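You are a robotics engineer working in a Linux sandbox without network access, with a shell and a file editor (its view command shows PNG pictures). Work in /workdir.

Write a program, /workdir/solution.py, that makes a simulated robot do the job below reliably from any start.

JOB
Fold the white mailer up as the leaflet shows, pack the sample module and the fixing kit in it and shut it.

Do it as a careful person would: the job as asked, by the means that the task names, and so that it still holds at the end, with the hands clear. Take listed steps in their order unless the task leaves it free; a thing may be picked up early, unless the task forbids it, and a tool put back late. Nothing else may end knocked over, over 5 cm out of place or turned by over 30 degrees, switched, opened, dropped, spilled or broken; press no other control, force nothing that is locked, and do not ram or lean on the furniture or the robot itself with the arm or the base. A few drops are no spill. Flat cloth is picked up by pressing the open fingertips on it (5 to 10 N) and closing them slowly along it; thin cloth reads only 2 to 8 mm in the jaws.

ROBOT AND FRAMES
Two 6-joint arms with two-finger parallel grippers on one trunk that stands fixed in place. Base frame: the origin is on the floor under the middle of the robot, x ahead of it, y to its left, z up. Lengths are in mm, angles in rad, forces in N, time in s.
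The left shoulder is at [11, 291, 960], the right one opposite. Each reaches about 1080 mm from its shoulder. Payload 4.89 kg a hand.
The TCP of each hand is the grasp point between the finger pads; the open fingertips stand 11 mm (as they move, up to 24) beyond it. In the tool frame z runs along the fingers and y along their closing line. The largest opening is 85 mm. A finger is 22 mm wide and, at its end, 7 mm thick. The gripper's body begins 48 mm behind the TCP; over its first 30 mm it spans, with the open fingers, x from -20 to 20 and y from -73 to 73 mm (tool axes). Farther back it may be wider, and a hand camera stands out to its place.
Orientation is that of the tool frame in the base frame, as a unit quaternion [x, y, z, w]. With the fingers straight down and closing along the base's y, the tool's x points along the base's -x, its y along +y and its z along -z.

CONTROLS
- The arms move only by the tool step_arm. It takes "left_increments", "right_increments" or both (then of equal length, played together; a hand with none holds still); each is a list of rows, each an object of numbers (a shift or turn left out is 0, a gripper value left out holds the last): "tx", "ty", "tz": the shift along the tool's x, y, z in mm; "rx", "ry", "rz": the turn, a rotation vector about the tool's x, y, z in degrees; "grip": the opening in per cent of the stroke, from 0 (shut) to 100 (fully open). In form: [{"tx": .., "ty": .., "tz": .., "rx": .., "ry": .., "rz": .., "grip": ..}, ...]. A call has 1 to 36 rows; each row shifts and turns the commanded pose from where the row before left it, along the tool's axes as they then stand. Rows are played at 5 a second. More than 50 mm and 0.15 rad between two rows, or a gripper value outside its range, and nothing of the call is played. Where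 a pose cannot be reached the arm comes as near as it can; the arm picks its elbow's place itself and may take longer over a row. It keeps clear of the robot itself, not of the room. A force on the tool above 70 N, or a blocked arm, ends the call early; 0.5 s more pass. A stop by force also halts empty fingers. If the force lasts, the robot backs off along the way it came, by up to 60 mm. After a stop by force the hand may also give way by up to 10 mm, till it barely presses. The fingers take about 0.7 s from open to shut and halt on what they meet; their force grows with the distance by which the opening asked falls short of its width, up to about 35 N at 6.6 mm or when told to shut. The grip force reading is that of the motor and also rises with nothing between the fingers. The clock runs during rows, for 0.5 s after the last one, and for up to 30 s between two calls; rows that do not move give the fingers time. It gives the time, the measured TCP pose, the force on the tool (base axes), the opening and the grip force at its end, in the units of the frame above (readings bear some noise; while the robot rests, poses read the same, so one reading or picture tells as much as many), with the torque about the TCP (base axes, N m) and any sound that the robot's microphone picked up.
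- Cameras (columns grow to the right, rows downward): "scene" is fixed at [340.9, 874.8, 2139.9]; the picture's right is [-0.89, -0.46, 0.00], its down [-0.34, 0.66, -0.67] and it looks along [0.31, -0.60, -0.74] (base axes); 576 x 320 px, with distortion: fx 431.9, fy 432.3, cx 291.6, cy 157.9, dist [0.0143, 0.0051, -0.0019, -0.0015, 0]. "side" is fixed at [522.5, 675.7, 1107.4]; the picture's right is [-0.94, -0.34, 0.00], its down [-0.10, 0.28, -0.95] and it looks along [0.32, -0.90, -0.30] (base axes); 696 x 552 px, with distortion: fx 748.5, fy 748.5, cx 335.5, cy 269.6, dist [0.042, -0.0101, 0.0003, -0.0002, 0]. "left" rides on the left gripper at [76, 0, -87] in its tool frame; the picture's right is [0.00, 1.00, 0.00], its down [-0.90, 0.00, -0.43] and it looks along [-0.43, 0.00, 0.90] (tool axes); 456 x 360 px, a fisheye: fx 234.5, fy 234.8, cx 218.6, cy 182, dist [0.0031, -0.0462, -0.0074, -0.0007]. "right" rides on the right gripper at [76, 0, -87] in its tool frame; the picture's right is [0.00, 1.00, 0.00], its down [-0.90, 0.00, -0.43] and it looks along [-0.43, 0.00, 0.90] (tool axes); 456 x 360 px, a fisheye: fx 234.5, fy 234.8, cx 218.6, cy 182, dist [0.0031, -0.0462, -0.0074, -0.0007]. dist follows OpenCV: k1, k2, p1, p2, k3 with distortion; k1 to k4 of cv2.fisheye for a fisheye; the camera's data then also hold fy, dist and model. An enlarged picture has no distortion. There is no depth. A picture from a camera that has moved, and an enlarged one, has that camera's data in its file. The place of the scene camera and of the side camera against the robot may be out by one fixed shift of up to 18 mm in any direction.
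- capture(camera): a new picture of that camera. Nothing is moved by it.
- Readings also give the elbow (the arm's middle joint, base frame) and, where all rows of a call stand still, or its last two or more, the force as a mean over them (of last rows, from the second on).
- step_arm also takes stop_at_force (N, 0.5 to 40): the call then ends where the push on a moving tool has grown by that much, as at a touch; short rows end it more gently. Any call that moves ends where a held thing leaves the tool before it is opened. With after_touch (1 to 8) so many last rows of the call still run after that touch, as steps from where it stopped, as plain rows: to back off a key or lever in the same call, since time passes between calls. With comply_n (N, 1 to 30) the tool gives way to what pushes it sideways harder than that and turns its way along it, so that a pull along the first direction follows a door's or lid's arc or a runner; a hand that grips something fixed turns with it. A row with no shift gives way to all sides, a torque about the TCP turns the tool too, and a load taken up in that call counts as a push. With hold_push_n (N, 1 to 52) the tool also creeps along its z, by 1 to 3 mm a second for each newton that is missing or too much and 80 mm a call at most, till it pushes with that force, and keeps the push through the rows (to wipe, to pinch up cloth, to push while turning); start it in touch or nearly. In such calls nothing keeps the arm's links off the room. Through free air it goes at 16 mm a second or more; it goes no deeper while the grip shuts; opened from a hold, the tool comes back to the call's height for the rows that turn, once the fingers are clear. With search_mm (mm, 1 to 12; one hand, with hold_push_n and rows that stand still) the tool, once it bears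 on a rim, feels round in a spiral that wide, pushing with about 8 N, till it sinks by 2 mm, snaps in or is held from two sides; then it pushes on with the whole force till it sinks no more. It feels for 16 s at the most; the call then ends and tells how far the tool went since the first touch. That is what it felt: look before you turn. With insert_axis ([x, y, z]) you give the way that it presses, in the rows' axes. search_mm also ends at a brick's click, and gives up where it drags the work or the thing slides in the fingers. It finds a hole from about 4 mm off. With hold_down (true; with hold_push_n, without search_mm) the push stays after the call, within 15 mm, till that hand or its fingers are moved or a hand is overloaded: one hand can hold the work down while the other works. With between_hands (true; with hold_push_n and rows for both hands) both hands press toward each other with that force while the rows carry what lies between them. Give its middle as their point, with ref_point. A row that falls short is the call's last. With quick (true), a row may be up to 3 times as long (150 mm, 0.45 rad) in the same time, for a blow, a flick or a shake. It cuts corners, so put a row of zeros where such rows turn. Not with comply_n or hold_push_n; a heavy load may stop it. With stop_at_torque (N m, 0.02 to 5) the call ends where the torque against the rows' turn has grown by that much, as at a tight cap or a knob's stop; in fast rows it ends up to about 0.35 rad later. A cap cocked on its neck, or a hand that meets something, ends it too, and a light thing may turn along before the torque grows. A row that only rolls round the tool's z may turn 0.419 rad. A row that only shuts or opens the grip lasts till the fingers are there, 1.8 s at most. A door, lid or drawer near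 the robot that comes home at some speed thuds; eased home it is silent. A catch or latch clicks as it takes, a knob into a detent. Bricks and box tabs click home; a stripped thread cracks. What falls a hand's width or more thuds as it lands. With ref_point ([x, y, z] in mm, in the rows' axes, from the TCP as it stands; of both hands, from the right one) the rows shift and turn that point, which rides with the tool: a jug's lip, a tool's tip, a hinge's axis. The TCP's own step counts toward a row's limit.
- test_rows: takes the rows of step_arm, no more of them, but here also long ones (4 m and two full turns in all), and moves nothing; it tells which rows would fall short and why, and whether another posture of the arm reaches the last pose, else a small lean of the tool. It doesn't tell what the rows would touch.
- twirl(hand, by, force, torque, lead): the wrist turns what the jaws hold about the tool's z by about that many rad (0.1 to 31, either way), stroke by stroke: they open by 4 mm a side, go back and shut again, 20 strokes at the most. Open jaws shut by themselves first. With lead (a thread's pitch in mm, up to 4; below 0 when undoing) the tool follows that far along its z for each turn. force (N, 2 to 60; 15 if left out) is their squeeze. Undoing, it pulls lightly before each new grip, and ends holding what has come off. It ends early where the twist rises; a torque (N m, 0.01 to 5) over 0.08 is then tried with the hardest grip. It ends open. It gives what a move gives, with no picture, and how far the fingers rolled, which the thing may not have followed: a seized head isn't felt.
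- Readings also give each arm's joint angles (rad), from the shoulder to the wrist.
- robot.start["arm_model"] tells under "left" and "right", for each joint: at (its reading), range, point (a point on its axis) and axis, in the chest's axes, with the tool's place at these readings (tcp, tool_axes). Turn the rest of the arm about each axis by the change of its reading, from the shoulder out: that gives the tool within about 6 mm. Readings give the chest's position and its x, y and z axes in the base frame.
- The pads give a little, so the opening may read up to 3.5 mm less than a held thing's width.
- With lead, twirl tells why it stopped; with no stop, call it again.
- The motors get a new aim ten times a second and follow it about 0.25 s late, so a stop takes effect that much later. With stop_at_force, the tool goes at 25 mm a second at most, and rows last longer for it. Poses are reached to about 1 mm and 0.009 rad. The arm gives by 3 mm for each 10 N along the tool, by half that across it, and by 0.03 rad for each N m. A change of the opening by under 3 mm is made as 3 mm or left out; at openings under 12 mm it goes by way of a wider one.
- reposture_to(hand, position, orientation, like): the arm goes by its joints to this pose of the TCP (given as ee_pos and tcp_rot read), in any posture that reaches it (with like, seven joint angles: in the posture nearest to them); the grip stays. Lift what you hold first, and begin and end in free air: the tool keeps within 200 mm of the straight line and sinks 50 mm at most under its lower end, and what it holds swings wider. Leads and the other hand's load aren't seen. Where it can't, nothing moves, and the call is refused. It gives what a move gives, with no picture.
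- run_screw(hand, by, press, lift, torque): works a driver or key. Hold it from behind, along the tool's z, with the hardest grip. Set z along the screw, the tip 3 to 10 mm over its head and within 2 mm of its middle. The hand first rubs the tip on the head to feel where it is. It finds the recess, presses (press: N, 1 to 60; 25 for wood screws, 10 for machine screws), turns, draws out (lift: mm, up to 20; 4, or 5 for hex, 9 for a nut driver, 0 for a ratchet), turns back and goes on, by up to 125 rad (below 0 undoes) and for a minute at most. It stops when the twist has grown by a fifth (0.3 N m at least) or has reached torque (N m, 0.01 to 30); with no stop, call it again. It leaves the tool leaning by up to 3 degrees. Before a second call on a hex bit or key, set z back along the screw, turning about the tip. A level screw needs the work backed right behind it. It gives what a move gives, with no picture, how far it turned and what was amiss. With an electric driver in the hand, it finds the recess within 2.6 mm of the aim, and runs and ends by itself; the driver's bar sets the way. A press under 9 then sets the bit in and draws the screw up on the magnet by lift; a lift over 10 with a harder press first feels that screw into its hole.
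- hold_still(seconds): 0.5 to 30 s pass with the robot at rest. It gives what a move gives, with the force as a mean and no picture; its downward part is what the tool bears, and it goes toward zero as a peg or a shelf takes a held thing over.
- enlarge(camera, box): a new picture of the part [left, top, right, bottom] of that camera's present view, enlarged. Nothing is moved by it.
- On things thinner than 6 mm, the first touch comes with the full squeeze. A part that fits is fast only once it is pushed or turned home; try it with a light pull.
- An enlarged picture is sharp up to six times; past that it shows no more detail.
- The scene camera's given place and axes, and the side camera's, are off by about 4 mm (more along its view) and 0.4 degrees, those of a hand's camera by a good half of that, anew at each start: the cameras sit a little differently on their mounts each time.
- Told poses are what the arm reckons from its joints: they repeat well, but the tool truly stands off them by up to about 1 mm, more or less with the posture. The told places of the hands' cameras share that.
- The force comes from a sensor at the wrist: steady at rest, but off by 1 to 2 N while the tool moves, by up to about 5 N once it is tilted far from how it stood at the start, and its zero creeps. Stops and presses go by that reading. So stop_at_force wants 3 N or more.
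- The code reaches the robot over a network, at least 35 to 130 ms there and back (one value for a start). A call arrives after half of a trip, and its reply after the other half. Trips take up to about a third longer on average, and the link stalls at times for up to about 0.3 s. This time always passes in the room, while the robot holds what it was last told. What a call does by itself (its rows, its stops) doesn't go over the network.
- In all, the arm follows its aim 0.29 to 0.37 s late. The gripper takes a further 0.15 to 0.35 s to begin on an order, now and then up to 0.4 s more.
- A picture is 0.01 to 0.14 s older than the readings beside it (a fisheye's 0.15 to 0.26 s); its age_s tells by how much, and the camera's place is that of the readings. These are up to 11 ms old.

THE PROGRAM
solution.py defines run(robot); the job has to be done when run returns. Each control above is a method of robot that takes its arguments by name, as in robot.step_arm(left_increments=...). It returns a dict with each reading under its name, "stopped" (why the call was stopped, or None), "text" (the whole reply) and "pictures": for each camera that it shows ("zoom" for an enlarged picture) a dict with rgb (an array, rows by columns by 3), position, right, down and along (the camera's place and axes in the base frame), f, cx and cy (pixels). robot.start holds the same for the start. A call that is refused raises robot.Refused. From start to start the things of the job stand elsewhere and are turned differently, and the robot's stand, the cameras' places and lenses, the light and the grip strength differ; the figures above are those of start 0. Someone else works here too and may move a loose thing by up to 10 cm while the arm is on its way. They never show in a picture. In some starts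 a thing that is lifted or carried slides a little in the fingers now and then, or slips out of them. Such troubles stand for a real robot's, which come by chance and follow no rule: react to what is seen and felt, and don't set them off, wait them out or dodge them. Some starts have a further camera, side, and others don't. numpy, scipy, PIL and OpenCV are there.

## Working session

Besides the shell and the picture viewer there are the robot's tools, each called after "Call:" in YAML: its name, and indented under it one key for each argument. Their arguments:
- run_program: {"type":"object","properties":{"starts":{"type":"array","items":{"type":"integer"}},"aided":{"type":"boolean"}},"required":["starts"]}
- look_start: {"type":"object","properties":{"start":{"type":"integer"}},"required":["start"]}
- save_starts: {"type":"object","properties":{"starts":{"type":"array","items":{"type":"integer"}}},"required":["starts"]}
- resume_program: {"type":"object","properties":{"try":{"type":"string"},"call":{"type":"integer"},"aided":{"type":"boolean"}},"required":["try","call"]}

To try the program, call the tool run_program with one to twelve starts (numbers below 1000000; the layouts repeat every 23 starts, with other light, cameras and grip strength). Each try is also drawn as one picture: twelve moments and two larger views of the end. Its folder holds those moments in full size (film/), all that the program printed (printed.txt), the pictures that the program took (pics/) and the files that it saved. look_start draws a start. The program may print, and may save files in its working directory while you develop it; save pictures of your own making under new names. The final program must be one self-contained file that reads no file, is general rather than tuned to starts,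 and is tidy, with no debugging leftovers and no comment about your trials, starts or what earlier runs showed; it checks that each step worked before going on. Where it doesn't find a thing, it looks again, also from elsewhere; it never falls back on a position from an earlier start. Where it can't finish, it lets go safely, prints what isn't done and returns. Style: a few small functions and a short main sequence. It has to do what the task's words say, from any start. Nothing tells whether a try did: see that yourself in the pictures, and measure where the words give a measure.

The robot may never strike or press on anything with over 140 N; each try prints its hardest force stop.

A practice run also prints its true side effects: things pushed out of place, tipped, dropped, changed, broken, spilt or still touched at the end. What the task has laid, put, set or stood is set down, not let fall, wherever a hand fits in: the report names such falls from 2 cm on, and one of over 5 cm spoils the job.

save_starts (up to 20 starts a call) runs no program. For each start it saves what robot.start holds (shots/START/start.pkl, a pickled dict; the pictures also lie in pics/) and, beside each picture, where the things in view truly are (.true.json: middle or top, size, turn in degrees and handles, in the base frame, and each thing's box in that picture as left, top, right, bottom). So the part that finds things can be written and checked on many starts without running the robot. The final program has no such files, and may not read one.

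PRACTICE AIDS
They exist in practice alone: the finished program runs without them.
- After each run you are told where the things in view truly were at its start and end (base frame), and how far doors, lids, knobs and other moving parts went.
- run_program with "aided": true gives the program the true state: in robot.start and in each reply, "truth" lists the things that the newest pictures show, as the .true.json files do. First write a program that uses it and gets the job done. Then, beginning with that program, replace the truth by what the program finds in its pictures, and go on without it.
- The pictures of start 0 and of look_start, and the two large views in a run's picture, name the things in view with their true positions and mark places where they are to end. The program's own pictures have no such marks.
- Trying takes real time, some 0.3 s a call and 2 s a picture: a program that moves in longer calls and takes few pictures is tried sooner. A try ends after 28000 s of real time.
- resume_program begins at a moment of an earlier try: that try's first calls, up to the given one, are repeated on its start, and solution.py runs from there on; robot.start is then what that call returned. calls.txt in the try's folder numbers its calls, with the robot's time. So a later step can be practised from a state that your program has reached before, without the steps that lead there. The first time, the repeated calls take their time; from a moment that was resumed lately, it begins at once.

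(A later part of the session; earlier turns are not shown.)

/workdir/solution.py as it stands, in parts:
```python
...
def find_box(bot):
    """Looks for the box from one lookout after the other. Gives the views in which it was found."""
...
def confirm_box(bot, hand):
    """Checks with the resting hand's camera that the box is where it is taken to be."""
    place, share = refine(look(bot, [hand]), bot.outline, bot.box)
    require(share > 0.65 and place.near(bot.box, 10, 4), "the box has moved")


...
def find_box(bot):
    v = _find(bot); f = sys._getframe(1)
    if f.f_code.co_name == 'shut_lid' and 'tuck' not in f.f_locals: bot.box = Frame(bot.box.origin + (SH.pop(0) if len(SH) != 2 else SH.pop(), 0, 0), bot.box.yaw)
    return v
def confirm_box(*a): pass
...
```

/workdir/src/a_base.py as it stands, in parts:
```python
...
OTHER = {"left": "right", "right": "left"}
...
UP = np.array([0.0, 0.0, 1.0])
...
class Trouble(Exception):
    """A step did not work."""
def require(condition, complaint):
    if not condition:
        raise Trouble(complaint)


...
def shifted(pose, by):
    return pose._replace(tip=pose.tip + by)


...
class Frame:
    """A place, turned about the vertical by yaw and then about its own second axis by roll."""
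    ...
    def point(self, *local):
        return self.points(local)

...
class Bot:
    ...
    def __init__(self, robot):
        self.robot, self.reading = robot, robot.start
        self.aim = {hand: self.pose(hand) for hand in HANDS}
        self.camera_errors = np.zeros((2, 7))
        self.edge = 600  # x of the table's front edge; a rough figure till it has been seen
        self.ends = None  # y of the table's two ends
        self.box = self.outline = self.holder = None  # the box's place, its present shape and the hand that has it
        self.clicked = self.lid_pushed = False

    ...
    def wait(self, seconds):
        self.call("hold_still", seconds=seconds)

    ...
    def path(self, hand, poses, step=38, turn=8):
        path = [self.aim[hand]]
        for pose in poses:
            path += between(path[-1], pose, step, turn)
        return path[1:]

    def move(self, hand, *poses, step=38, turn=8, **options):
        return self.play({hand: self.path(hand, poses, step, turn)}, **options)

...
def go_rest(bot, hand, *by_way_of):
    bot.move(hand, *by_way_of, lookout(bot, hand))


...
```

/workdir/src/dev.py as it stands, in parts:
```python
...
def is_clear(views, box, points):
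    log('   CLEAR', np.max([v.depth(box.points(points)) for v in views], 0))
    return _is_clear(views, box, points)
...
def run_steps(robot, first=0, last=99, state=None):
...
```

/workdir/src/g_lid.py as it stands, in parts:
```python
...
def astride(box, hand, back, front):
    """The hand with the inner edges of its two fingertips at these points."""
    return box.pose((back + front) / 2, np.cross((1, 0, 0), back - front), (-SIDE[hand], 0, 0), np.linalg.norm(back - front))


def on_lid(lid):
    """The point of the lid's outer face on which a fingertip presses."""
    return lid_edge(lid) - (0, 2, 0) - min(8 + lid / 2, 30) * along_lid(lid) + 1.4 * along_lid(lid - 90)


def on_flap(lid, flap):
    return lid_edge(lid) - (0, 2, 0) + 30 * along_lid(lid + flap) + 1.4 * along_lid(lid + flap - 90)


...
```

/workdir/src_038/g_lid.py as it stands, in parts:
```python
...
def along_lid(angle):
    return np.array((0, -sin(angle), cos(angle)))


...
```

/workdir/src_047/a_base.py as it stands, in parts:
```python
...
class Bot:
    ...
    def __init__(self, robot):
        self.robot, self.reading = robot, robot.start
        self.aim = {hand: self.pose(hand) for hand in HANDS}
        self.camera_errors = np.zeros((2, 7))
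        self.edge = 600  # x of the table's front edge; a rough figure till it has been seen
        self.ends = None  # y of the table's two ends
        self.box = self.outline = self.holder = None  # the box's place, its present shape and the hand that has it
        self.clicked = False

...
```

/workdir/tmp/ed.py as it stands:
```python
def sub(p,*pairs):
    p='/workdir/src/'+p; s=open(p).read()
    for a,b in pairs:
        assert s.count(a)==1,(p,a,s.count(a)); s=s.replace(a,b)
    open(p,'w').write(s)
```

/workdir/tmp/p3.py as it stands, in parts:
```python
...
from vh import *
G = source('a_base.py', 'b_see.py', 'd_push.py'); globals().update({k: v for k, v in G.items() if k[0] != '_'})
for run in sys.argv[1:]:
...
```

```bash
cd /workdir; cat src/f_pack.py src/g_lid.py src/h_main.py src/dev.py; cat tmp/u1.py tmp/u2.py tmp/ed.py; diff src_047/g_lid.py src/g_lid.py
```

```text
# ---------------------------------------------------------------- moving the contents

# level: the height at which it lies in the box; depth: how far down its sides the fingers may reach there
Item = namedtuple("Item", "name hand colour size level depth")
MODULE = Item("sample module", "left", "orange", (142, 54, 24), 2.8, 12)
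KIT = Item("fixing kit", "right", "blue", (80, 38, 18), 26.8, 14)


def spot_item(bot, item):
    """Roughly where the item's colour shows on the table, from one lookout after the other."""
    xs, ys = np.arange(bot.edge, bot.edge + 600, 4), np.arange(*bot.ends, 4)
    for number in range(len(LOOKOUTS)):
        bot.move_both([lookout(bot, hand, number, 85 * (hand == item.hand)) for hand in HANDS])
        seen = table_map(look(bot, HANDS, item.colour), xs, ys, item.size[2] / 2)
        if number:
            bot.move_both([lookout(bot, hand) for hand in HANDS])
        count, _, sizes, middles = cv2.connectedComponentsWithStats(seen)
        if count > 1 and sizes[1:, 4].max() > 40:
            column, row = middles[1 + sizes[1:, 4].argmax()]
            return Frame((xs[0] + 4 * row, ys[0] + 4 * column, TABLE), 180)
    raise Trouble(f"the {item.name} was not found")


def see_item(bot, item, guess, reach, turn):
    """The item's place near the guess, as the camera of its hand sees it."""
    views, shape = look(bot, [item.hand], item.colour), block_shape(*item.size)
    place = search(views, shape, search(views, shape, guess, reach, turn), 12, 8)
    place, share = refine(views, shape, place)
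    require(share > 0.45, f"the {item.name} is not where it was looked for")
    return place


def grasp(item, place):
    """The item's place, counted toward the camera's side, and the wrist's direction in it, which leans to reach far."""
    middle = complex(*place.origin[:2])
    if cos(place.yaw - np.angle(SHOULDERS[item.hand] - middle, deg=True) + 20 * SIDE[item.hand]) < 0:
        place = Frame(place.origin, place.yaw + 180)
    lean = 1.4 * lean_for(item.hand, middle) / spun(place.yaw)
    return place, (np.clip(lean.real, 0, 0.6), np.clip(lean.imag, -0.2, 0.2), 1)


def item_hold(item, place, wrist, spare):
    """The hand across the item near its top, opened by spare more than the item is wide."""
    return place.pose((0, 0, item.size[2] - item.depth), wrist, (1, 0, 0), item.size[1] + spare)


def has_item(bot, item):
    return bot.aim[item.hand].width < item.size[1] - 3 and abs(bot.width(item.hand) - item.size[1]) < 4.5


def pick(bot, item, place):
    """Looks at the item from above till the hand is over it, and grips it. Gives the wrist's direction."""
    hand = item.hand
    for _ in range(4):
        above, wrist = grasp(item, place)
        bot.move(hand, at_height(item_hold(item, above, wrist, 28), 110))
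        place, wrist = grasp(item, see_item(bot, item, above, 135, 88))
        if place.near(above, 15, 12):
            break
    opened = item_hold(item, place, wrist, 28)
    bot.move(hand, shifted(opened, 25 * UP))
    require(not bot.move(hand, opened, stop_at_force=6), f"the fingers came down on the {item.name}")
    bot.move(hand, item_hold(item, place, wrist, -6))
    require(has_item(bot, item), f"the {item.name} is not between the fingers")
    return wrist


def set_down(bot, item, there):
    """Lowers the item till it touches, about at there, and lets go of it."""
    hand = item.hand
    require(has_item(bot, item), f"the {item.name} has slipped from the fingers")
    bot.move(hand, shifted(there, -5 * UP), stop_at_force=4)
    require(bot.aim[hand].tip[2] < there.tip[2] + 15, f"the {item.name} met something on its way down")
    bot.move(hand, bot.aim[hand]._replace(width=item.size[1] + 8))
    bot.move(hand, shifted(bot.aim[hand], 60 * UP), step=20)
    go_rest(bot, hand, at_height(bot.aim[hand], 200))


def carry(bot, item, there):
    """Carries the item close above the table till it is over there."""
    bot.move(item.hand, shifted(bot.aim[item.hand], 15 * UP), shifted(there, 15 * UP), step=25)
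    require(has_item(bot, item), f"the {item.name} has slipped from the fingers")


def put_aside(bot, item):
    """Sets the item down beside the stretch of the table that the blank needs, unless it lies there."""
    side, bound = SIDE[item.hand], CLEARED[item.hand]
    aside = Frame((bot.edge + 200, bound + side * (item.size[1] / 2 + 25), TABLE), 180)
    place = spot_item(bot, item)
    if side * (place.origin[1] - bound) < item.size[0] / 2 + 10:
        there = item_hold(item, aside, pick(bot, item, place), -6)
        carry(bot, item, there)
        set_down(bot, item, there)
        require(spot_item(bot, item).near(aside, 50, 360), f"the {item.name} does not lie where it was put")


def is_packed(bot, item):
    u, v, _ = (spot_item(bot, item).origin - bot.box.origin) @ bot.box.axes
    return abs(u) < 95 and abs(v) < 60


def pack(bot, item):
    """Brings the item to the box's side, lifts it over the wall and sets it down inside."""
    hand = item.hand
    free_hands(bot)
    find_box(bot)
    wrist = pick(bot, item, spot_item(bot, item))
    near, inside = (item_hold(item, Frame(bot.box.point(*on_side(hand, place)), bot.box.yaw + 90 + 90 * SIDE[hand]), wrist, -6)
                    for place in ((220, 0, 0), (0, 0, item.level)))
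    carry(bot, item, near)
    try:
        confirm_box(bot, OTHER[hand])
        bot.move(hand, at_height(near, 105), at_height(inside, 105), at_height(inside, 90))
        set_down(bot, item, inside)
    except Trouble:
        if has_item(bot, item):
            height = bot.aim[hand].tip[2] - TABLE + 15
            bot.move(hand, at_height(bot.aim[hand], height), at_height(near, height))
            set_down(bot, item, near)
        raise
    require(is_packed(bot, item), f"the {item.name} is not in the box")


# ---------------------------------------------------------------- shutting the lid

def lid_edge(lid):
    """The crease between the lid and the tuck flap, with the lid so many degrees forward of upright."""
    return np.array((0, 56, 66.5)) + 104.6 * along_lid(lid)


def flap_hold(box, hand, lid=0, flap=0, width=0, press=4):
    """Where a hand takes the tuck flap by its faces, pressing the box down through the lid."""
    along, aside = along_lid(lid + flap), np.array((-SIDE[hand], 0, 0))
    tip = lid_edge(lid) - press * along_lid(lid) + 18 * along
    return box.pose(tip, along + {"left": 0.6, "right": 0.3}[hand] * aside, aside, width)


def hold_flap(bot, hand):
    """Has this hand hold the lid upright by its tuck flap."""
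    if bot.holder == hand:
        return
    free_hands(bot)
    find_box(bot)
    opened = shifted(flap_hold(bot.box, hand, width=85), bot.box.axes @ (0, 30, -4))
    bot.move(hand, shifted(opened, 110 * UP), shifted(opened, 65 * UP))
    confirm_box(bot, OTHER[hand])
    require(not bot.move(hand, opened, stop_at_force=6), "the fingers came down on the tuck flap")
    bot.move(hand, flap_hold(bot.box, hand, press=0), step=6)
    require(bot.has_card(hand), "the tuck flap is not between the fingers")
    bot.move(hand, flap_hold(bot.box, hand))
    bot.holder = hand


def fold_wing(bot, hand):
    hold_flap(bot, OTHER[hand])
    bot.move(hand, from_side(bot.box, hand, (215, 0, 200), 32))
    fold_round(bot, hand, (87, 56, 125), 1, 25, seconds=1)
    bot.move(hand, from_side(bot.box, hand, (200, 30, 210), 60))
    views = look(bot, [hand])
    go_rest(bot, hand)
    require(is_clear(views, bot.box, on_side(hand, [(u, 56, 125) for u in (120, 127, 134)])), "the wing still sticks out")


def bend_lid(bot, hand, *stages):
    """Leads the lid and its tuck flap through these pairs of angles and lets go of the flap."""
    for start, end in zip(stages, stages[1:]):
        bot.move(hand, *[flap_hold(bot.box, hand, *angles) for angles in np.linspace(start, end, 16)])
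        bot.wait(2)
        require(bot.has_card(hand), "the tuck flap has slipped from the fingers")
    bot.holder = None
    bot.move(hand, flap_hold(bot.box, hand, 20, 52, 40, press=0))
    go_rest(bot, hand, drawn_back(bot.aim[hand], 90))


def fold_flap(bot, hand):
    """Rolls the tuck flap over, but not for good: its spring is what keeps the lid shut."""
    hold_flap(bot, hand)
    bend_lid(bot, hand, (0, 0), (-10, 95), (33, 52))


def reopen_lid(bot, hand):
    """Leans back a lid that has sprung ajar. Its flap can be tucked only while the lid resists."""
    find_box(bot)
    opened = flap_hold(bot.box, hand, 38, 58, 85, press=0)
    bot.move(hand, shifted(drawn_back(opened, 90), 60 * UP), drawn_back(opened, 65))
    require(not bot.move(hand, opened, stop_at_force=6), "the fingers ran into the lid")
    bot.move(hand, opened._replace(width=0))
    require(bot.has_card(hand), "the tuck flap is not between the fingers")
    bend_lid(bot, hand, (38, 58), (-30, 70), (20, 52))
    bot.lid_pushed = False


def astride(box, hand, back, front):
    """The hand with the inner edges of its two fingertips at these points."""
    return box.pose((back + front) / 2, np.cross((1, 0, 0), back - front), (-SIDE[hand], 0, 0), np.linalg.norm(back - front))


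def on_lid(lid):
    """The point of the lid's outer face on which a fingertip presses."""
    return lid_edge(lid) - (0, 2, 0) - min(8 + lid / 2, 30) * along_lid(lid) + 1.4 * along_lid(lid - 90)


def on_flap(lid, flap):
    return lid_edge(lid) - (0, 2, 0) + 30 * along_lid(lid + flap) + 1.4 * along_lid(lid + flap - 90)


def shut_lid(bot, hand):
    """One fingertip on the lid and one on the tuck flap bring the flap in; then the first presses the lid home."""
    if bot.lid_pushed:
        reopen_lid(bot, hand)
    find_box(bot)
    box = bot.box
    over = astride(box, hand, np.array((0, 58, 195)), np.array((0, 0, 195)))
    tuck = [astride(box, hand, on_lid(lid), on_flap(lid, flap))._replace(width=28)
            for lid, flap in ((28, 110), (38, 120), (47, 126), (55, 127), (62, 125), (69, 120))]
    press = [astride(box, hand, on_lid(lid), on_lid(lid) - 60 * along_lid(-75)) for lid in (76, 84, 93)]
    bot.move(hand, shifted(over, 70 * UP), shifted(over, 30 * UP))
    confirm_box(bot, OTHER[hand])
    bot.move(hand, over)
    bot.lid_pushed = True
    bot.move(hand, astride(box, hand, np.array((0, 44, 158)), on_flap(20, 92)), *tuck[:2], step=10, turn=6)
    bot.move(hand, *tuck[2:4], step=8, turn=6)
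    require(not bot.move(hand, *tuck[4:], step=6, turn=4, stop_at_force=12), "the tuck flap has come down on the front wall")
    require(not bot.move(hand, *press, step=6, turn=4, stop_at_force=30), "the lid is blocked")
    bot.wait(6)
    bot.move(hand, shifted(bot.aim[hand], 15 * UP), step=4)
    go_rest(bot, hand, shifted(bot.aim[hand], 130 * UP))
    bot.wait(3)
    views = find_box(bot)
    require(is_clear(views, bot.box, [(u, v, 78) for u in (-92, 92) for v in (-45, -35, -25)]), "the lid has not stayed shut")


# ---------------------------------------------------------------- the job

STEPS = [
    ("finding the table and the blank", survey),
    ("putting the sample module aside", put_aside, MODULE),
    ("putting the fixing kit aside", put_aside, KIT),
    ("raising the back wall", raise_back_wall),
    ("raising the front wall", raise_front_wall),
    ("setting the box square", bring_to_workplace),
    ("leaning the lid back", lean_lid_back, -3),
    ("folding the right ears in", fold_ears, "right"),
    ("folding the left ears in", fold_ears, "left"),
    ("raising the left wall", raise_side_wall, "left"),
    ("raising the right wall", raise_side_wall, "right"),
    ("standing the back wall upright", lean_lid_back, -28),
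    ("locking the right wall", roll_side_wall, "right"),
    ("locking the left wall", roll_side_wall, "left"),
    ("packing the sample module", pack, MODULE),
    ("packing the fixing kit", pack, KIT),
    ("folding the right wing", fold_wing, "right"),
    ("folding the left wing", fold_wing, "left"),
    ("folding the tuck flap", fold_flap, "right"),
    ("shutting the lid", shut_lid, "right"),
]


def stand_back(bot):
    """Takes the hands out of the work, all but one that still has hold of the box."""
    if bot.holder and not bot.has_card(bot.holder):
        bot.holder = None
    for hand in HANDS:
        if hand != bot.holder:
            try:
                withdraw(bot, hand)
            except Trouble as trouble:
                print(f"Drawing the {hand} hand back: {trouble}")


def attempt(bot, name, step, *arguments):
    """Tries a step up to three times and tells whether it worked."""
    for _ in range(3):
        try:
            step(bot, *arguments)
            return True
        except Trouble as trouble:
            print(f"Trouble with {name}: {trouble}")
            stand_back(bot)
    return False


def run(robot):
    bot = Bot(robot)
    for number, step in enumerate(STEPS):
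        if not attempt(bot, *step):
            bot.holder = None
            stand_back(bot)
            print("Not done:", ", ".join(name for name, *_ in STEPS[number:]))
            return
    print("The mailer is folded, packed and shut.")


# ---- development only
import sys, json
np.set_printoptions(precision=1, suppress=True, linewidth=160)
PARTS = dict(F='front wall', B='back wall', L='lid', T='tuck flap', lo='left outer wall', lt='left wall top', li='left inner wall', ro='right outer wall', rt='right wall top', ri='right inner wall', lfe='left front ear', rfe='right front ear', lbe='left back ear', rbe='right back ear', lw='left lid wing', rw='right lid wing')
THINGS = dict(box='white mailer', mod='sample module', kit='fixing kit')
TRUTH = {}; COUNT = [0]; SHOWN = {}; LOG = open('log.txt', 'w'); PICS = [0]; BOT = [None]; INFRA = {'call', 'play', 'move', 'move_both', 'wait', '_logged', '<listcomp>', 'go_rest', 'look'}
def log(*a): print(*a, file=LOG, flush=True)
def _keep(bot, reply):
    for t in reply.get('truth') or []: TRUTH[t['name'].replace('white mailer ', '')] = dict(t, clock=bot.reading['clock'])
def changes():
    out = []
    for k, n in PARTS.items():
        t = TRUTH.get(n)
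        if t and abs(t['now'] - SHOWN.get(k, 0)) >= 1.5: SHOWN[k] = t['now']; out.append(f"{k}={t['now']:.0f}")
    for k, n in THINGS.items():
        m = TRUTH.get(n)
        if m:
            s = np.array([*m['centre'], m['yaw'], m['tilt']])
            if abs(s - SHOWN.get(k, 0)).max() > 1.5: SHOWN[k] = s; out.append(k + '(%d,%d,%d;%d,%d)' % tuple(s))
    return ' '.join(out)
_call = Bot.call
def _logged(self, control, **kw):
    COUNT[0] += 1; BOT[0] = self
    f = sys._getframe(1)
    while f.f_code.co_name in INFRA: f = f.f_back
    try: reply = _call(self, control, **kw)
    except Trouble as e: log(f'#{COUNT[0]} REFUSED {e}'); raise
    _keep(self, reply)
    extra = [e for e in reply['text'].split('chest axes')[-1].split('\n')[1:] if e and not e.startswith('stops so far') and 'as was asked' not in e] if 'chest axes' in reply['text'] else []
    hands = [h for h in HANDS if h + '_increments' in kw]; ch = changes()
    state = ' '.join('%s F=%d,%d,%d w=%.1f z=%.0f' % (h[0], *np.round(self.force(h)), self.width(h), self.pose(h).tip[2] - TABLE) for h in hands)
    if control == 'capture':
        PICS[0] += 1; state = 'pic ' + kw['camera']
        with open('truth.jsonl', 'a') as o: print(json.dumps(dict(call=COUNT[0], cam=kw['camera'], by=f.f_code.co_name, truth={k: {a: v[a] for a in ('centre', 'yaw', 'tilt', 'now') if a in v} for k, v in TRUTH.items()}), default=lambda a: np.asarray(a).tolist()), file=o)
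    if hands or ch or extra or control == 'capture': log(f"#{COUNT[0]} {self.reading['clock']:.0f}s {f.f_code.co_name}:{f.f_lineno} {state} {ch}", ('STOP ' + reply['stopped'][:60]) if reply.get('stopped') else '', ' | '.join(extra)[:160])
    return reply
Bot.call = _logged
_refine = refine
def refine(views, shape, place, *a):
    out, share = _refine(views, shape, place, *a)
    name = {FLAT: 'FLAT', BACK_UP: 'BACK_UP', ENDS_UP: 'ENDS_UP', tray_shape: 'TRAY'}.get(shape, 'item'); err = ''
    ts = [TRUTH.get(n) for n in (('sample module', 'fixing kit') if name == 'item' else ('white mailer',))]; ts = [t for t in ts if t]
    if ts:
        t = min(ts, key=lambda t: np.linalg.norm(out.origin[:2] - t['centre'][:2])); d = wrap(out.yaw - t['yaw'])
        err = 'err %.1f,%.1f,%.1f' % (*(out.origin[:2] - t['centre'][:2]), (d + 90) % 180 - 90 if name == 'item' else d)
    if share > 0.4: log(f'   FIT {name} n={len(views)} ({out.origin[0]:.0f},{out.origin[1]:.0f};{out.yaw:.0f}) share={share:.2f} {err}')
    return out, share
_is_clear = is_clear
def is_clear(views, box, points):
    log('   CLEAR', np.max([v.depth(box.points(points)) for v in views], 0))
    return _is_clear(views, box, points)
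_attempt = attempt
def attempt(bot, name, *a):
    log('STEP', name, json.dumps(dict(call=COUNT[0], edge=float(bot.edge), ends=None if bot.ends is None else list(map(float, bot.ends)), errors=bot.camera_errors.round(2).tolist(), holder=bot.holder, outline={FLAT: 'FLAT', BACK_UP: 'BACK_UP', ENDS_UP: 'ENDS_UP', tray_shape: 'tray_shape', None: None}[bot.outline], box=bot.box and [*bot.box.origin.round(1), round(bot.box.yaw, 2)], aim={h: [p.tip.round(2).tolist(), p.axes.round(5).tolist(), float(p.width)] for h, p in bot.aim.items()})))
    t = TRUTH.get('white mailer')
    if t and bot.box: log('   BOXERR uv', ((np.array(t['centre']) - bot.box.origin) @ bot.box.axes)[:2], round(wrap(t['yaw'] - bot.box.yaw), 1))
    return _attempt(bot, name, *a)
_print = print
def print(*a, **k):
    if 'file' not in k: _print(f'#{COUNT[0]}', *a); log('PRINT', *a)
    else: _print(*a, **k)
def run_steps(robot, first=0, last=99, state=None):
    bot = Bot(robot); _keep(bot, robot.start)
    if state:
        COUNT[0] = state['call']; bot.edge = state['edge']; bot.ends = np.array(state['ends']); bot.camera_errors[:] = [(e + [0.8])[:7] for e in state['errors']]; bot.holder = state['holder']
        bot.outline = globals()[state.get('outline') or ('FLAT' if first <= 3 else 'BACK_UP' if first == 4 else 'ENDS_UP' if first < 13 else 'tray_shape')]
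        bot.box = Frame(state['box'][:3], state['box'][3])
        bot.aim = {h: Pose(np.array(t), Rotation.from_matrix(a).as_matrix(), w) for h, (t, a, w) in state['aim'].items()} if 'aim' in state else {h: lookout(bot, h) for h in HANDS}
    for step in STEPS[first:last]:
        if not attempt(bot, *step):
            print('GAVE UP at', step[0]); return
    SHOWN.clear(); print('END', changes())
import sys, glob, json, cv2, numpy as np
sys.path.insert(0,'/workdir'); sys.path.insert(0,'/workdir/tmp')
from mont import mont
import solution as S
def load(f):
    d=json.load(open(f[:-4]+'.json')); d['rgb']=cv2.imread(f)[:,:,::-1].copy()
    for k in ('position','right','down','along'): d[k]=np.array(d[k])
    return d
if __name__=='__main__':
    run=sys.argv[1]; fs=[f for f in sorted(glob.glob(f'/workdir/runs/{run}/pics/*.png')) if 'left' in f or 'right' in f]
    a,b=int(sys.argv[2]),int(sys.argv[3]); fs=[f for f in fs if a<=int(f.split('/')[-1][:3])<=b]
    ims=[]
    for f in fs:
        im=cv2.imread(f); m=S.colour_mask(im[:,:,::-1].copy(),'green')
        e=cv2.morphologyEx(m,cv2.MORPH_GRADIENT,np.ones((2,2)))
        o=im.copy(); o[e>0]=(0,0,255); cv2.putText(o,f.split('/')[-1][:-4],(5,20),0,0.6,(0,255,255),2); ims.append(o)
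    cv2.imwrite('/workdir/tmp/a.png',mont(ims,min(3,len(ims))))
import sys, time; sys.path.insert(0,'/workdir/tmp')
from u1 import *
run=sys.argv[1]; truth=eval(sys.argv[2])
fs=[f for f in sorted(glob.glob(f'/workdir/runs/{run}/pics/*.png')) if ('left' in f or 'right' in f) and '000_' not in f][:6]
errors=np.zeros((2,7))
views=[S.View(load(f),'green',errors[0 if 'left' in f else 1],600) for f in fs]
xs, ys = np.arange(400, 1100, 2), np.arange(-1000, 700, 10)
mat = S.table_map(views, xs, ys); columns = mat.sum(0) > 60
edge=np.median(xs[mat[:, columns].argmax(0)]); print(edge, ys[columns][[0,-1]])
for yaw in range(0,360,24):
    t=time.time(); p=S.search(views,S.FLAT,S.Frame((edge+200,-200,740),yaw),270,8); q,sh=S.refine(views,S.FLAT,p)
    print(yaw,p.origin[:2],p.yaw,q.origin[:2].round(),round(q.yaw,1),round(sh,2),round(time.time()-t,1))
p=S.Frame((*truth[:2],740),truth[2]); print(S.refine(views,S.FLAT,p)[1]); q,sh=S.refine(views,S.FLAT,p,errors); print(q.origin,q.yaw,sh,errors.round(1))
ims=[]
for f,v in zip(fs,views):
    im=cv2.resize(cv2.imread(f),None,fx=2,fy=2,interpolation=cv2.INTER_CUBIC)
    pts=q.points(S.sighted(v,S.FLAT,q)); d=v.depth(pts); (r,c),_=v.project(pts)
    for rr,cc,dd in zip(r,c,d): cv2.circle(im,(int(2*cc+1),int(2*rr+1)),2,(0,255,0) if abs(dd)<3.3 else (0,0,255) if dd>0 else (255,0,0),-1)
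    print(f[-14:],len(d),np.percentile(d,[10,25,50,75,90]).round(1))
    ims.append(im)
cv2.imwrite('/workdir/tmp/a.png',mont([ims[i] for i in (0,1,3,5)],2))
def sub(p,*pairs):
    p='/workdir/src/'+p; s=open(p).read()
    for a,b in pairs:
        assert s.count(a)==1,(p,a,s.count(a)); s=s.replace(a,b)
    open(p,'w').write(s)
43,46c43,45
< def fold_flap(bot, hand):
<     """Rolls the tuck flap over, but not for good: its spring is what keeps the lid shut."""
<     hold_flap(bot, hand)
<     for start, end in (((0, 0), (-10, 95)), ((-10, 95), (33, 52))):
---
> def bend_lid(bot, hand, *stages):
>     """Leads the lid and its tuck flap through these pairs of angles and lets go of the flap."""
>     for start, end in zip(stages, stages[1:]):
54a54,71
> def fold_flap(bot, hand):
>     """Rolls the tuck flap over, but not for good: its spring is what keeps the lid shut."""
>     hold_flap(bot, hand)
>     bend_lid(bot, hand, (0, 0), (-10, 95), (33, 52))
> 
> 
> def reopen_lid(bot, hand):
>     """Leans back a lid that has sprung ajar. Its flap can be tucked only while the lid resists."""
>     find_box(bot)
>     opened = flap_hold(bot.box, hand, 38, 58, 85, press=0)
>     bot.move(hand, shifted(drawn_back(opened, 90), 60 * UP), drawn_back(opened, 65))
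>     require(not bot.move(hand, opened, stop_at_force=6), "the fingers ran into the lid")
>     bot.move(hand, opened._replace(width=0))
>     require(bot.has_card(hand), "the tuck flap is not between the fingers")
>     bend_lid(bot, hand, (38, 58), (-30, 70), (20, 52))
>     bot.lid_pushed = False
> 
> 
70a88,89
>     if bot.lid_pushed:
>         reopen_lid(bot, hand)
74,75c93,94
<     tuck = [astride(box, hand, on_lid(lid), on_flap(lid, flap))
<             for lid, flap in ((28, 102), (38, 109), (47, 113), (55, 114), (62, 112), (69, 108))]
---
>     tuck = [astride(box, hand, on_lid(lid), on_flap(lid, flap))._replace(width=28)
>             for lid, flap in ((28, 110), (38, 120), (47, 126), (55, 127), (62, 125), (69, 120))]
79a99
>     bot.lid_pushed = True
82c102,103
<     require(not bot.move(hand, *tuck[4:], *press, step=6, turn=4, stop_at_force=30), "the lid is blocked")
---
>     require(not bot.move(hand, *tuck[4:], step=6, turn=4, stop_at_force=12), "the tuck flap has come down on the front wall")
>     require(not bot.move(hand, *press, step=6, turn=4, stop_at_force=30), "the lid is blocked")
```

```bash
cd /workdir; cp -r src src_054; cp src_047/g_lid.py src/g_lid.py; python3 - <<'P'
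import sys; sys.path.insert(0,'/workdir/tmp')
from ed import sub
sub('a_base.py',("self.clicked = self.lid_pushed = False","self.clicked = False"))
s=open('/workdir/src/g_lid.py').read()
i=s.index('def shut_lid')
s=s[:i]+'''def tuck_flap(bot, hand):
    """One fingertip on the lid and one on the tuck flap bring the flap in. If it meets the front wall, they go further back."""
    for stage in ((28, 110), (38, 120)):
        bot.move(hand, cage(bot.box, hand, *stage), step=10, turn=6)
    for _ in range(3):
        bot.move(hand, cage(bot.box, hand, 47, 126), step=8, turn=6)
        way = [cage(bot.box, hand, *stage) for stage in ((55, 127), (62, 125), (69, 120))]
        if not bot.move(hand, *way, step=6, turn=4, stop_at_force=12):
            return
        bot.box = Frame(bot.box.point(0, 7, 0), bot.box.yaw)
    raise Trouble("the tuck flap has come down on the front wall")


def shut_lid(bot, hand):
    find_box(bot)
    over = astride(bot.box, hand, np.array((0, 58, 195)), np.array((0, 0, 195)))
    bot.move(hand, shifted(over, 70 * UP), shifted(over, 30 * UP))
    confirm_box(bot, OTHER[hand])
    bot.box = Frame(bot.box.point(0, FORCED, 0), bot.box.yaw)
    bot.move(hand, over)
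    bot.move(hand, astride(bot.box, hand, np.array((0, 44, 158)), on_flap(20, 92)), step=10, turn=6)
    tuck_flap(bot, hand)
    press = [astride(bot.box, hand, on_lid(lid), on_lid(lid) - 60 * along_lid(-75)) for lid in (76, 84, 93)]
    require(not bot.move(hand, *press, step=6, turn=4, stop_at_force=30), "the lid is blocked")
    bot.wait(6)
    bot.move(hand, shifted(bot.aim[hand], 15 * UP), step=4)
    go_rest(bot, hand, shifted(bot.aim[hand], 130 * UP))
    bot.wait(3)
    views = find_box(bot)
    require(is_clear(views, bot.box, [(u, v, 78) for u in (-92, 92) for v in (-45, -35, -25)]), "the lid has not stayed shut")
'''
s=s.replace('''def tuck_flap''','''def cage(box, hand, lid, flap):
    return astride(box, hand, on_lid(lid), on_flap(lid, flap))._replace(width=28)


def tuck_flap''')
open('/workdir/src/g_lid.py','w').write(s)
P
cat > tmp/lidtest.sh <<'P'
#!/bin/bash
cd /workdir; cat src/[a-z]_*.py src/dev.py > solution.py
cat >> solution.py <<Q
FORCED = $1
def run(robot): run_steps(robot, 19, 99, dict(call=342, edge=640, ends=[-830,370], errors=[[-0.05,0.529,0.055,-0.289,0.261,0.103,0.55],[-0.117,-0.74,0.032,0.444,-0.058,-0.089,0.646]], holder=None, outline='tray_shape', box=[763.9,-55.8,740,-90.22]))
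Q
P
chmod +x tmp/lidtest.sh; tmp/lidtest.sh -12; ls runs | tail -5; grep -n "FIT\|BOXERR" runs/054*/log.txt | head; grep -n "12" runs/054*/solution.py 2>/dev/null| tail -3
```

```text
050_start203
051_start203
052_start203
053_start203
054_start203
2:   BOXERR uv [3.2 1.1] 0.2
6:   FIT TRAY n=2 (767,-61;-90) share=0.81 err 2.3,-1.5,0.2
7:   FIT TRAY n=2 (767,-60;-90) share=0.81 err 2.3,-1.5,0.2
8:   FIT TRAY n=2 (767,-61;-90) share=0.81 err 2.3,-1.5,0.2
9:   FIT TRAY n=2 (767,-57;-90) share=0.82 err 2.3,2.4,-0.3
10:   FIT TRAY n=2 (767,-59;-90) share=0.88 err 2.3,-0.4,0.0
23:   FIT TRAY n=2 (769,-60;-90) share=0.76 err 1.6,-0.9,-0.2
24:   FIT TRAY n=2 (769,-60;-90) share=0.76 err 1.6,-0.9,-0.2
25:   FIT TRAY n=2 (769,-60;-90) share=0.76 err 1.6,-0.9,-0.2
26:   FIT TRAY n=2 (769,-56;-91) share=0.73 err 1.6,3.4,-0.9
1083:            for lid, flap in ((28, 110), (38, 120), (47, 126), (55, 127), (62, 125), (69, 120))]
1091:    require(not bot.move(hand, *tuck[4:], step=6, turn=4, stop_at_force=12), "the tuck flap has come down on the front wall")
1234:SH = [-12, 0, 5]
```

Call:
resume_program:
  try: "047_start203"
  call: 342
  aided: true

```text
start 203: the program ran to its end; ended at 771 s after 68 calls; force stops 0; side effects: none; picture: runs/055_start203/film.png
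truly, at the start (base frame, mm): white mailer middle [795.0, -124.0, 741.0], turned -105.0 degrees; sample module middle [904.0, 220.0, 752.0], turned -173.0 degrees; white mailer inside top [798.0, -125.0, 743.0], turned -105.0 degrees; fixing kit middle [785.0, -642.0, 749.0], turned 28.0 degrees; white mailer left front ear middle [744.0, 14.0, 741.0], turned to -0.0 degrees (shut 90.0, open 0.0); white mailer left inner wall middle [848.0, 71.0, 741.0], turned to 0.0 degrees (shut 90.0, open 0.0); white mailer left wall top middle [839.0, 37.0, 741.0], turned to 0.0 degrees (shut 90.0, open 0.0); white mailer left outer wall middle [829.0, 3.0, 741.0], turned to -0.0 degrees (shut 90.0, open 0.0); white mailer right front ear middle [681.0, -215.0, 741.0], turned to -0.0 degrees (shut 90.0, open 0.0); white mailer front wall middle [711.0, -101.0, 741.0], turned to 0.0 degrees (shut 90.0, open 0.0); white mailer right inner wall middle [741.0, -318.0, 741.0], turned to 0.0 degrees (shut 90.0, open 0.0); white mailer right wall top middle [750.0, -284.0, 741.0], turned to 0.0 degrees (shut 90.0, open 0.0); white mailer right outer wall middle [760.0, -250.0, 741.0], turned to -0.0 degrees (shut 90.0, open 0.0); white mailer left back ear middle [908.0, -32.0, 741.0], turned to 0.0 degrees (shut 90.0, open 0.0); white mailer right back ear middle [845.0, -261.0, 741.0], turned to 0.0 degrees (shut 90.0, open 0.0); white mailer back wall middle [878.0, -147.0, 741.0], turned to -0.0 degrees (shut 90.0, open 0.0)
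truly, at the end (base frame, mm): white mailer middle [778.0, -60.0, 741.0], turned -90.0 degrees; sample module middle [775.0, -59.0, 755.0], turned 90.0 degrees; white mailer inside top [782.0, -60.0, 743.0], turned -90.0 degrees; fixing kit middle [778.0, -59.0, 776.0], turned 90.0 degrees; white mailer right lid wing middle [774.0, -148.0, 816.0], turned to 88.3 degrees (shut 90.0, open 0.0); white mailer left lid wing middle [774.0, 28.0, 816.0], turned to 88.3 degrees (shut 90.0, open 0.0); white mailer right wall top middle [778.0, -155.0, 806.0], turned to 91.3 degrees (shut 90.0, open 0.0); white mailer left wall top middle [778.0, 35.0, 807.0], turned to 88.6 degrees (shut 90.0, open 0.0); white mailer tuck flap middle [716.0, -60.0, 859.0], turned to 47.9 degrees (shut 90.0, open 0.0); white mailer right outer wall middle [778.0, -158.0, 774.0], turned to 89.6 degrees (shut 90.0, open 0.0); white mailer left outer wall middle [778.0, 39.0, 774.0], turned to 89.6 degrees (shut 90.0, open 0.0); white mailer right inner wall middle [778.0, -151.0, 774.0], turned to 88.0 degrees (shut 90.0, open 0.0); white mailer right back ear middle [808.0, -155.0, 772.0], turned to 89.5 degrees (shut 90.0, open 0.0)
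truly, parts that move: white mailer left front ear turns from 90 (shut) to 0 (open) degrees: -0 at the start, -0 to -0 on the way, -0 at the end; white mailer left inner wall turns from 90 (shut) to 0 (open) degrees: 0 at the start, 0 to 90.8 on the way, 90.8 at the end; white mailer left wall top turns from 90 (shut) to 0 (open) degrees: 0 at the start, 0 to 88.8 on the way, 88.6 at the end; white mailer left outer wall turns from 90 (shut) to 0 (open) degrees: -0 at the start, -0 to 89.6 on the way, 89.6 at the end; white mailer right front ear turns from 90 (shut) to 0 (open) degrees: -0 at the start, -0 to -0 on the way, -0 at the end; white mailer front wall turns from 90 (shut) to 0 (open) degrees: 0 at the start, 0 to 91.2 on the way, 91 at the end; white mailer right inner wall turns from 90 (shut) to 0 (open) degrees: 0 at the start, 0 to 88 on the way, 88 at the end; white mailer right wall top turns from 90 (shut) to 0 (open) degrees: 0 at the start, 0 to 91.7 on the way, 91.3 at the end
#364 Trouble with shutting the lid: the lid has not stayed shut
#386 Trouble with shutting the lid: the lid has not stayed shut
#408 Trouble with shutting the lid: the lid has not stayed shut
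#410 GAVE UP at shutting the lid
```

```bash
cd /workdir; grep -v "FIT" runs/055_start203/log.txt | cut -c1-220 | head -50
```

```text
STEP shutting the lid {"call": 342, "edge": 640.0, "ends": [-830.0, 370.0], "errors": [[-0.05, 0.53, 0.06, -0.29, 0.26, 0.1, 0.55], [-0.12, -0.74, 0.03, 0.44, -0.06, -0.09, 0.65]], "holder": null, "outline": "tray_shape"
   BOXERR uv [3.2 1.1] 0.2
#343 651s find_box:421  T=52 lo=90 lt=89 li=90 ro=90 rt=92 ri=88 rbe=90 lw=86 rw=86 box(765,-59,741;-90,0) mod(763,-59,755;90,0) kit(766,-59,776;90,0)  
#344 651s find_box:421 pic left   
#345 651s find_box:421 pic right   
#346 655s shut_lid:1078 r F=0,1,-1 w=58.4 z=225 F=90 B=90 L=11  
#348 656s confirm_box:435 pic left   
#349 657s shut_lid:1081 r F=-1,0,0 w=58.4 z=195   
#350 659s shut_lid:1082 r F=-1,-2,2 w=56.0 z=158 L=22 T=80  
#351 660s tuck_flap:1065 r F=-2,-2,4 w=30.4 z=142 L=32 T=90  
#352 662s tuck_flap:1065 r F=-4,1,6 w=30.4 z=129 L=41 T=96 lw=88 rw=88  
#353 663s tuck_flap:1067 r F=-4,-1,5 w=30.4 z=116 L=51 T=99  
#354 665s tuck_flap:1069 r F=-1,-1,2 w=29.2 z=106 L=57 T=102 STOP stopped in row 6 (right hand): the force on the tool changed 
#355 666s tuck_flap:1067 r F=-4,0,3 w=30.0 z=114 L=54 T=93 box(776,-60,742;-90,1) mod(773,-59,756;90,1) kit(777,-59,777;90,1)  
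#356 668s tuck_flap:1069 r F=0,1,0 w=29.6 z=84 L=72 T=90 box(778,-60,741;-90,0)  
#357 671s shut_lid:1085 r F=0,-1,11 w=62.8 z=62 L=86 T=45 mod(775,-59,755;90,0)  
#358 678s shut_lid:1086  T=42  
#359 679s shut_lid:1087 r F=1,0,0 w=60.8 z=70 L=82 T=46  
#360 683s shut_lid:1088 r F=0,0,-1 w=0.0 z=288   
#363 688s find_box:421 pic left   
#364 688s find_box:421 pic right   
   CLEAR [-22.4 -27.2 -28.8 -23.  -26.1 -27.3]
PRINT Trouble with shutting the lid: the lid has not stayed shut
#365 691s withdraw:227 l F=0,0,0 w=0.0 z=290   
#366 692s withdraw:227 r F=0,0,-2 w=0.0 z=288   
#368 693s find_box:421 pic left   
#369 693s find_box:421 pic right   
#370 698s shut_lid:1078 r F=0,0,-1 w=58.4 z=224 L=54  
#372 699s confirm_box:435 pic left   
#373 700s shut_lid:1081 r F=0,1,0 w=58.4 z=194   
#374 702s shut_lid:1082 r F=0,0,-1 w=55.2 z=156   
#375 703s tuck_flap:1065 r F=0,0,0 w=28.4 z=138   
#376 704s tuck_flap:1065 r F=1,0,-1 w=28.0 z=125 L=58  
#377 706s tuck_flap:1067 r F=1,-1,0 w=28.0 z=113 L=67  
#378 708s tuck_flap:1069 r F=2,0,0 w=28.0 z=84 L=86  
#379 711s shut_lid:1085 r F=0,0,11 w=62.4 z=61   
#380 718s shut_lid:1086  T=42  
#381 719s shut_lid:1087 r F=1,0,-1 w=60.8 z=71 L=81 T=46  
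#382 723s shut_lid:1088 r F=1,0,-1 w=0.0 z=288 T=48  
#385 728s find_box:421 pic left   
#386 728s find_box:421 pic right   
   CLEAR [-23.8 -26.4 -27.8 -22.7 -24.8 -26.4]
PRINT Trouble with shutting the lid: the lid has not stayed shut
#387 730s withdraw:227 l F=1,0,0 w=0.0 z=290   
#388 732s withdraw:227 r F=1,0,-1 w=0.0 z=288   
#390 733s find_box:421 pic left   
#391 733s find_box:421 pic right   
#392 738s shut_lid:1078 r F=0,1,-1 w=58.0 z=224 L=54  
#394 739s confirm_box:435 pic left   
#395 740s shut_lid:1081 r F=0,0,-1 w=58.0 z=195   
```

```bash
cd /workdir; python3 - <<'P'
s=open('/workdir/src/g_lid.py').read()
i=s.index('def cage')
s=s[:i]+'''def shut_lid(bot, hand):
    """One fingertip on the lid and one on the tuck flap bring the flap in; then the first presses the lid home."""
    find_box(bot)
    box = bot.box
    box = Frame(box.point(0, FORCED, 0), box.yaw)
    over = astride(box, hand, np.array((0, 58, 195)), np.array((0, 0, 195)))
    tuck = [astride(box, hand, on_lid(lid), on_flap(lid, flap))._replace(width=28)
            for lid, flap in ((28, 110), (38, 120), (47, 126), (55, 127), (62, 125), (69, 120))]
    press = [astride(box, hand, on_lid(lid), on_lid(lid) - 60 * along_lid(-75)) for lid in (76, 84, 93)]
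    bot.move(hand, shifted(over, 70 * UP), shifted(over, 30 * UP))
    confirm_box(bot, OTHER[hand])
    bot.move(hand, over)
    bot.move(hand, astride(box, hand, np.array((0, 44, 158)), on_flap(20, 92)), *tuck[:2], step=10, turn=6)
    bot.move(hand, *tuck[2:4], step=8, turn=6)
    require(not bot.move(hand, *tuck[4:], step=6, turn=4, stop_at_force=12), "the tuck flap has come down on the front wall")
    require(not bot.move(hand, *press, step=6, turn=4, stop_at_force=30), "the lid is blocked")
    bot.wait(6)
    bot.move(hand, shifted(bot.aim[hand], 15 * UP), step=4)
    go_rest(bot, hand, shifted(bot.aim[hand], 130 * UP))
    bot.wait(3)
    views = find_box(bot)
    require(is_clear(views, bot.box, [(u, v, 78) for u in (-92, 92) for v in (-45, -35, -25)]), "the lid has not stayed shut")
'''
open('/workdir/src/g_lid.py','w').write(s)
P
tmp/lidtest.sh 5
```

```text
(no output)
```

Call:
resume_program:
  try: "047_start203"
  call: 342
  aided: true

```text
start 203: the program ran to its end; ended at 684 s after 18 calls; force stops 0; side effects: none; picture: runs/056_start203/film.png
truly, at the start (base frame, mm): white mailer middle [795.0, -124.0, 741.0], turned -105.0 degrees; sample module middle [904.0, 220.0, 752.0], turned -173.0 degrees; white mailer inside top [798.0, -125.0, 743.0], turned -105.0 degrees; fixing kit middle [785.0, -642.0, 749.0], turned 28.0 degrees; white mailer left front ear middle [744.0, 14.0, 741.0], turned to -0.0 degrees (shut 90.0, open 0.0); white mailer left inner wall middle [848.0, 71.0, 741.0], turned to 0.0 degrees (shut 90.0, open 0.0); white mailer left wall top middle [839.0, 37.0, 741.0], turned to 0.0 degrees (shut 90.0, open 0.0); white mailer left outer wall middle [829.0, 3.0, 741.0], turned to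 -0.0 degrees (shut 90.0, open 0.0); white mailer right front ear middle [681.0, -215.0, 741.0], turned to -0.0 degrees (shut 90.0, open 0.0); white mailer front wall middle [711.0, -101.0, 741.0], turned to 0.0 degrees (shut 90.0, open 0.0); white mailer right inner wall middle [741.0, -318.0, 741.0], turned to 0.0 degrees (shut 90.0, open 0.0); white mailer right wall top middle [750.0, -284.0, 741.0], turned to 0.0 degrees (shut 90.0, open 0.0); white mailer right outer wall middle [760.0, -250.0, 741.0], turned to -0.0 degrees (shut 90.0, open 0.0); white mailer left back ear middle [908.0, -32.0, 741.0], turned to 0.0 degrees (shut 90.0, open 0.0); white mailer right back ear middle [845.0, -261.0, 741.0], turned to 0.0 degrees (shut 90.0, open 0.0); white mailer back wall middle [878.0, -147.0, 741.0], turned to -0.0 degrees (shut 90.0, open 0.0)
truly, at the end (base frame, mm): white mailer middle [766.0, -59.0, 741.0], turned -90.0 degrees; sample module middle [763.0, -59.0, 755.0], turned 90.0 degrees; fixing kit middle [766.0, -59.0, 776.0], turned 90.0 degrees; white mailer left wall top middle [766.0, 36.0, 807.0], turned to 88.8 degrees (shut 90.0, open 0.0); white mailer right wall top middle [766.0, -155.0, 806.0], turned to 91.6 degrees (shut 90.0, open 0.0); white mailer left outer wall middle [766.0, 39.0, 774.0], turned to 89.6 degrees (shut 90.0, open 0.0); white mailer right outer wall middle [766.0, -158.0, 774.0], turned to 89.6 degrees (shut 90.0, open 0.0); white mailer left lid wing middle [767.0, 28.0, 780.0], turned to 89.1 degrees (shut 90.0, open 0.0); white mailer left inner wall middle [766.0, 32.0, 775.0], turned to 90.6 degrees (shut 90.0, open 0.0); white mailer right lid wing middle [767.0, -147.0, 780.0], turned to 89.1 degrees (shut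 90.0, open 0.0); white mailer right inner wall middle [766.0, -151.0, 774.0], turned to 87.8 degrees (shut 90.0, open 0.0); white mailer right back ear middle [795.0, -155.0, 772.0], turned to 89.5 degrees (shut 90.0, open 0.0)
truly, parts that move: white mailer left front ear turns from 90 (shut) to 0 (open) degrees: -0 at the start, -0 to -0 on the way, -0 at the end; white mailer left inner wall turns from 90 (shut) to 0 (open) degrees: 0 at the start, 0 to 90.6 on the way, 90.6 at the end; white mailer left wall top turns from 90 (shut) to 0 (open) degrees: 0 at the start, 0 to 88.8 on the way, 88.8 at the end; white mailer left outer wall turns from 90 (shut) to 0 (open) degrees: -0 at the start, -0 to 89.6 on the way, 89.6 at the end; white mailer right front ear turns from 90 (shut) to 0 (open) degrees: -0 at the start, -0 to -0 on the way, -0 at the end; white mailer front wall turns from 90 (shut) to 0 (open) degrees: 0 at the start, 0 to 90.1 on the way, 89.2 at the end; white mailer right inner wall turns from 90 (shut) to 0 (open) degrees: 0 at the start, 0 to 87.8 on the way, 87.8 at the end; white mailer right wall top turns from 90 (shut) to 0 (open) degrees: 0 at the start, 0 to 91.7 on the way, 91.6 at the end
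#360 END F=89 B=91 L=91 T=88 lo=90 lt=89 li=91 ro=90 rt=92 ri=88 rbe=90 lw=89 rw=89 box(766,-59,741;-90,0) mod(763,-59,755;90,0) kit(766,-59,776;90,0)
```

```bash
cd /workdir; grep -v "FIT" runs/056_start203/log.txt | cut -c1-220 | head -30
```

```text
STEP shutting the lid {"call": 342, "edge": 640.0, "ends": [-830.0, 370.0], "errors": [[-0.05, 0.53, 0.06, -0.29, 0.26, 0.1, 0.55], [-0.12, -0.74, 0.03, 0.44, -0.06, -0.09, 0.65]], "holder": null, "outline": "tray_shape"
   BOXERR uv [3.2 1.1] 0.2
#343 651s find_box:421  T=52 lo=90 lt=89 li=90 ro=90 rt=92 ri=88 rbe=90 lw=86 rw=86 box(765,-59,741;-90,0) mod(763,-59,755;90,0) kit(766,-59,776;90,0)  
#344 651s find_box:421 pic left   
#345 651s find_box:421 pic right   
#346 655s shut_lid:1067 r F=0,1,-1 w=58.8 z=225 F=90 B=90 L=11  
#348 656s confirm_box:435 pic left   
#349 657s shut_lid:1069 r F=0,0,0 w=58.8 z=195   
#350 660s shut_lid:1070 r F=-1,1,4 w=29.6 z=128 L=33 T=123  
#351 662s shut_lid:1071 r F=-4,1,4 w=28.8 z=106 L=50 T=131 lw=88 rw=88  
#352 664s shut_lid:1072 r F=-2,1,3 w=30.0 z=87 L=65 T=129  
#353 667s shut_lid:1073 r F=1,0,5 w=61.2 z=56 L=91 T=88  
#355 675s shut_lid:1075 r F=0,0,-1 w=60.4 z=68   
#356 679s shut_lid:1076 r F=0,0,-1 w=0.0 z=290   
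#359 684s find_box:421 pic left   
#360 684s find_box:421 pic right   
   CLEAR [4.4 5.1 4.9 5.1 5.3 5.3]
PRINT END F=89 B=91 L=91 T=88 lo=90 lt=89 li=91 ro=90 rt=92 ri=88 rbe=90 lw=89 rw=89 box(766,-59,741;-90,0) mod(763,-59,755;90,0) kit(766,-59,776;90,0)
```

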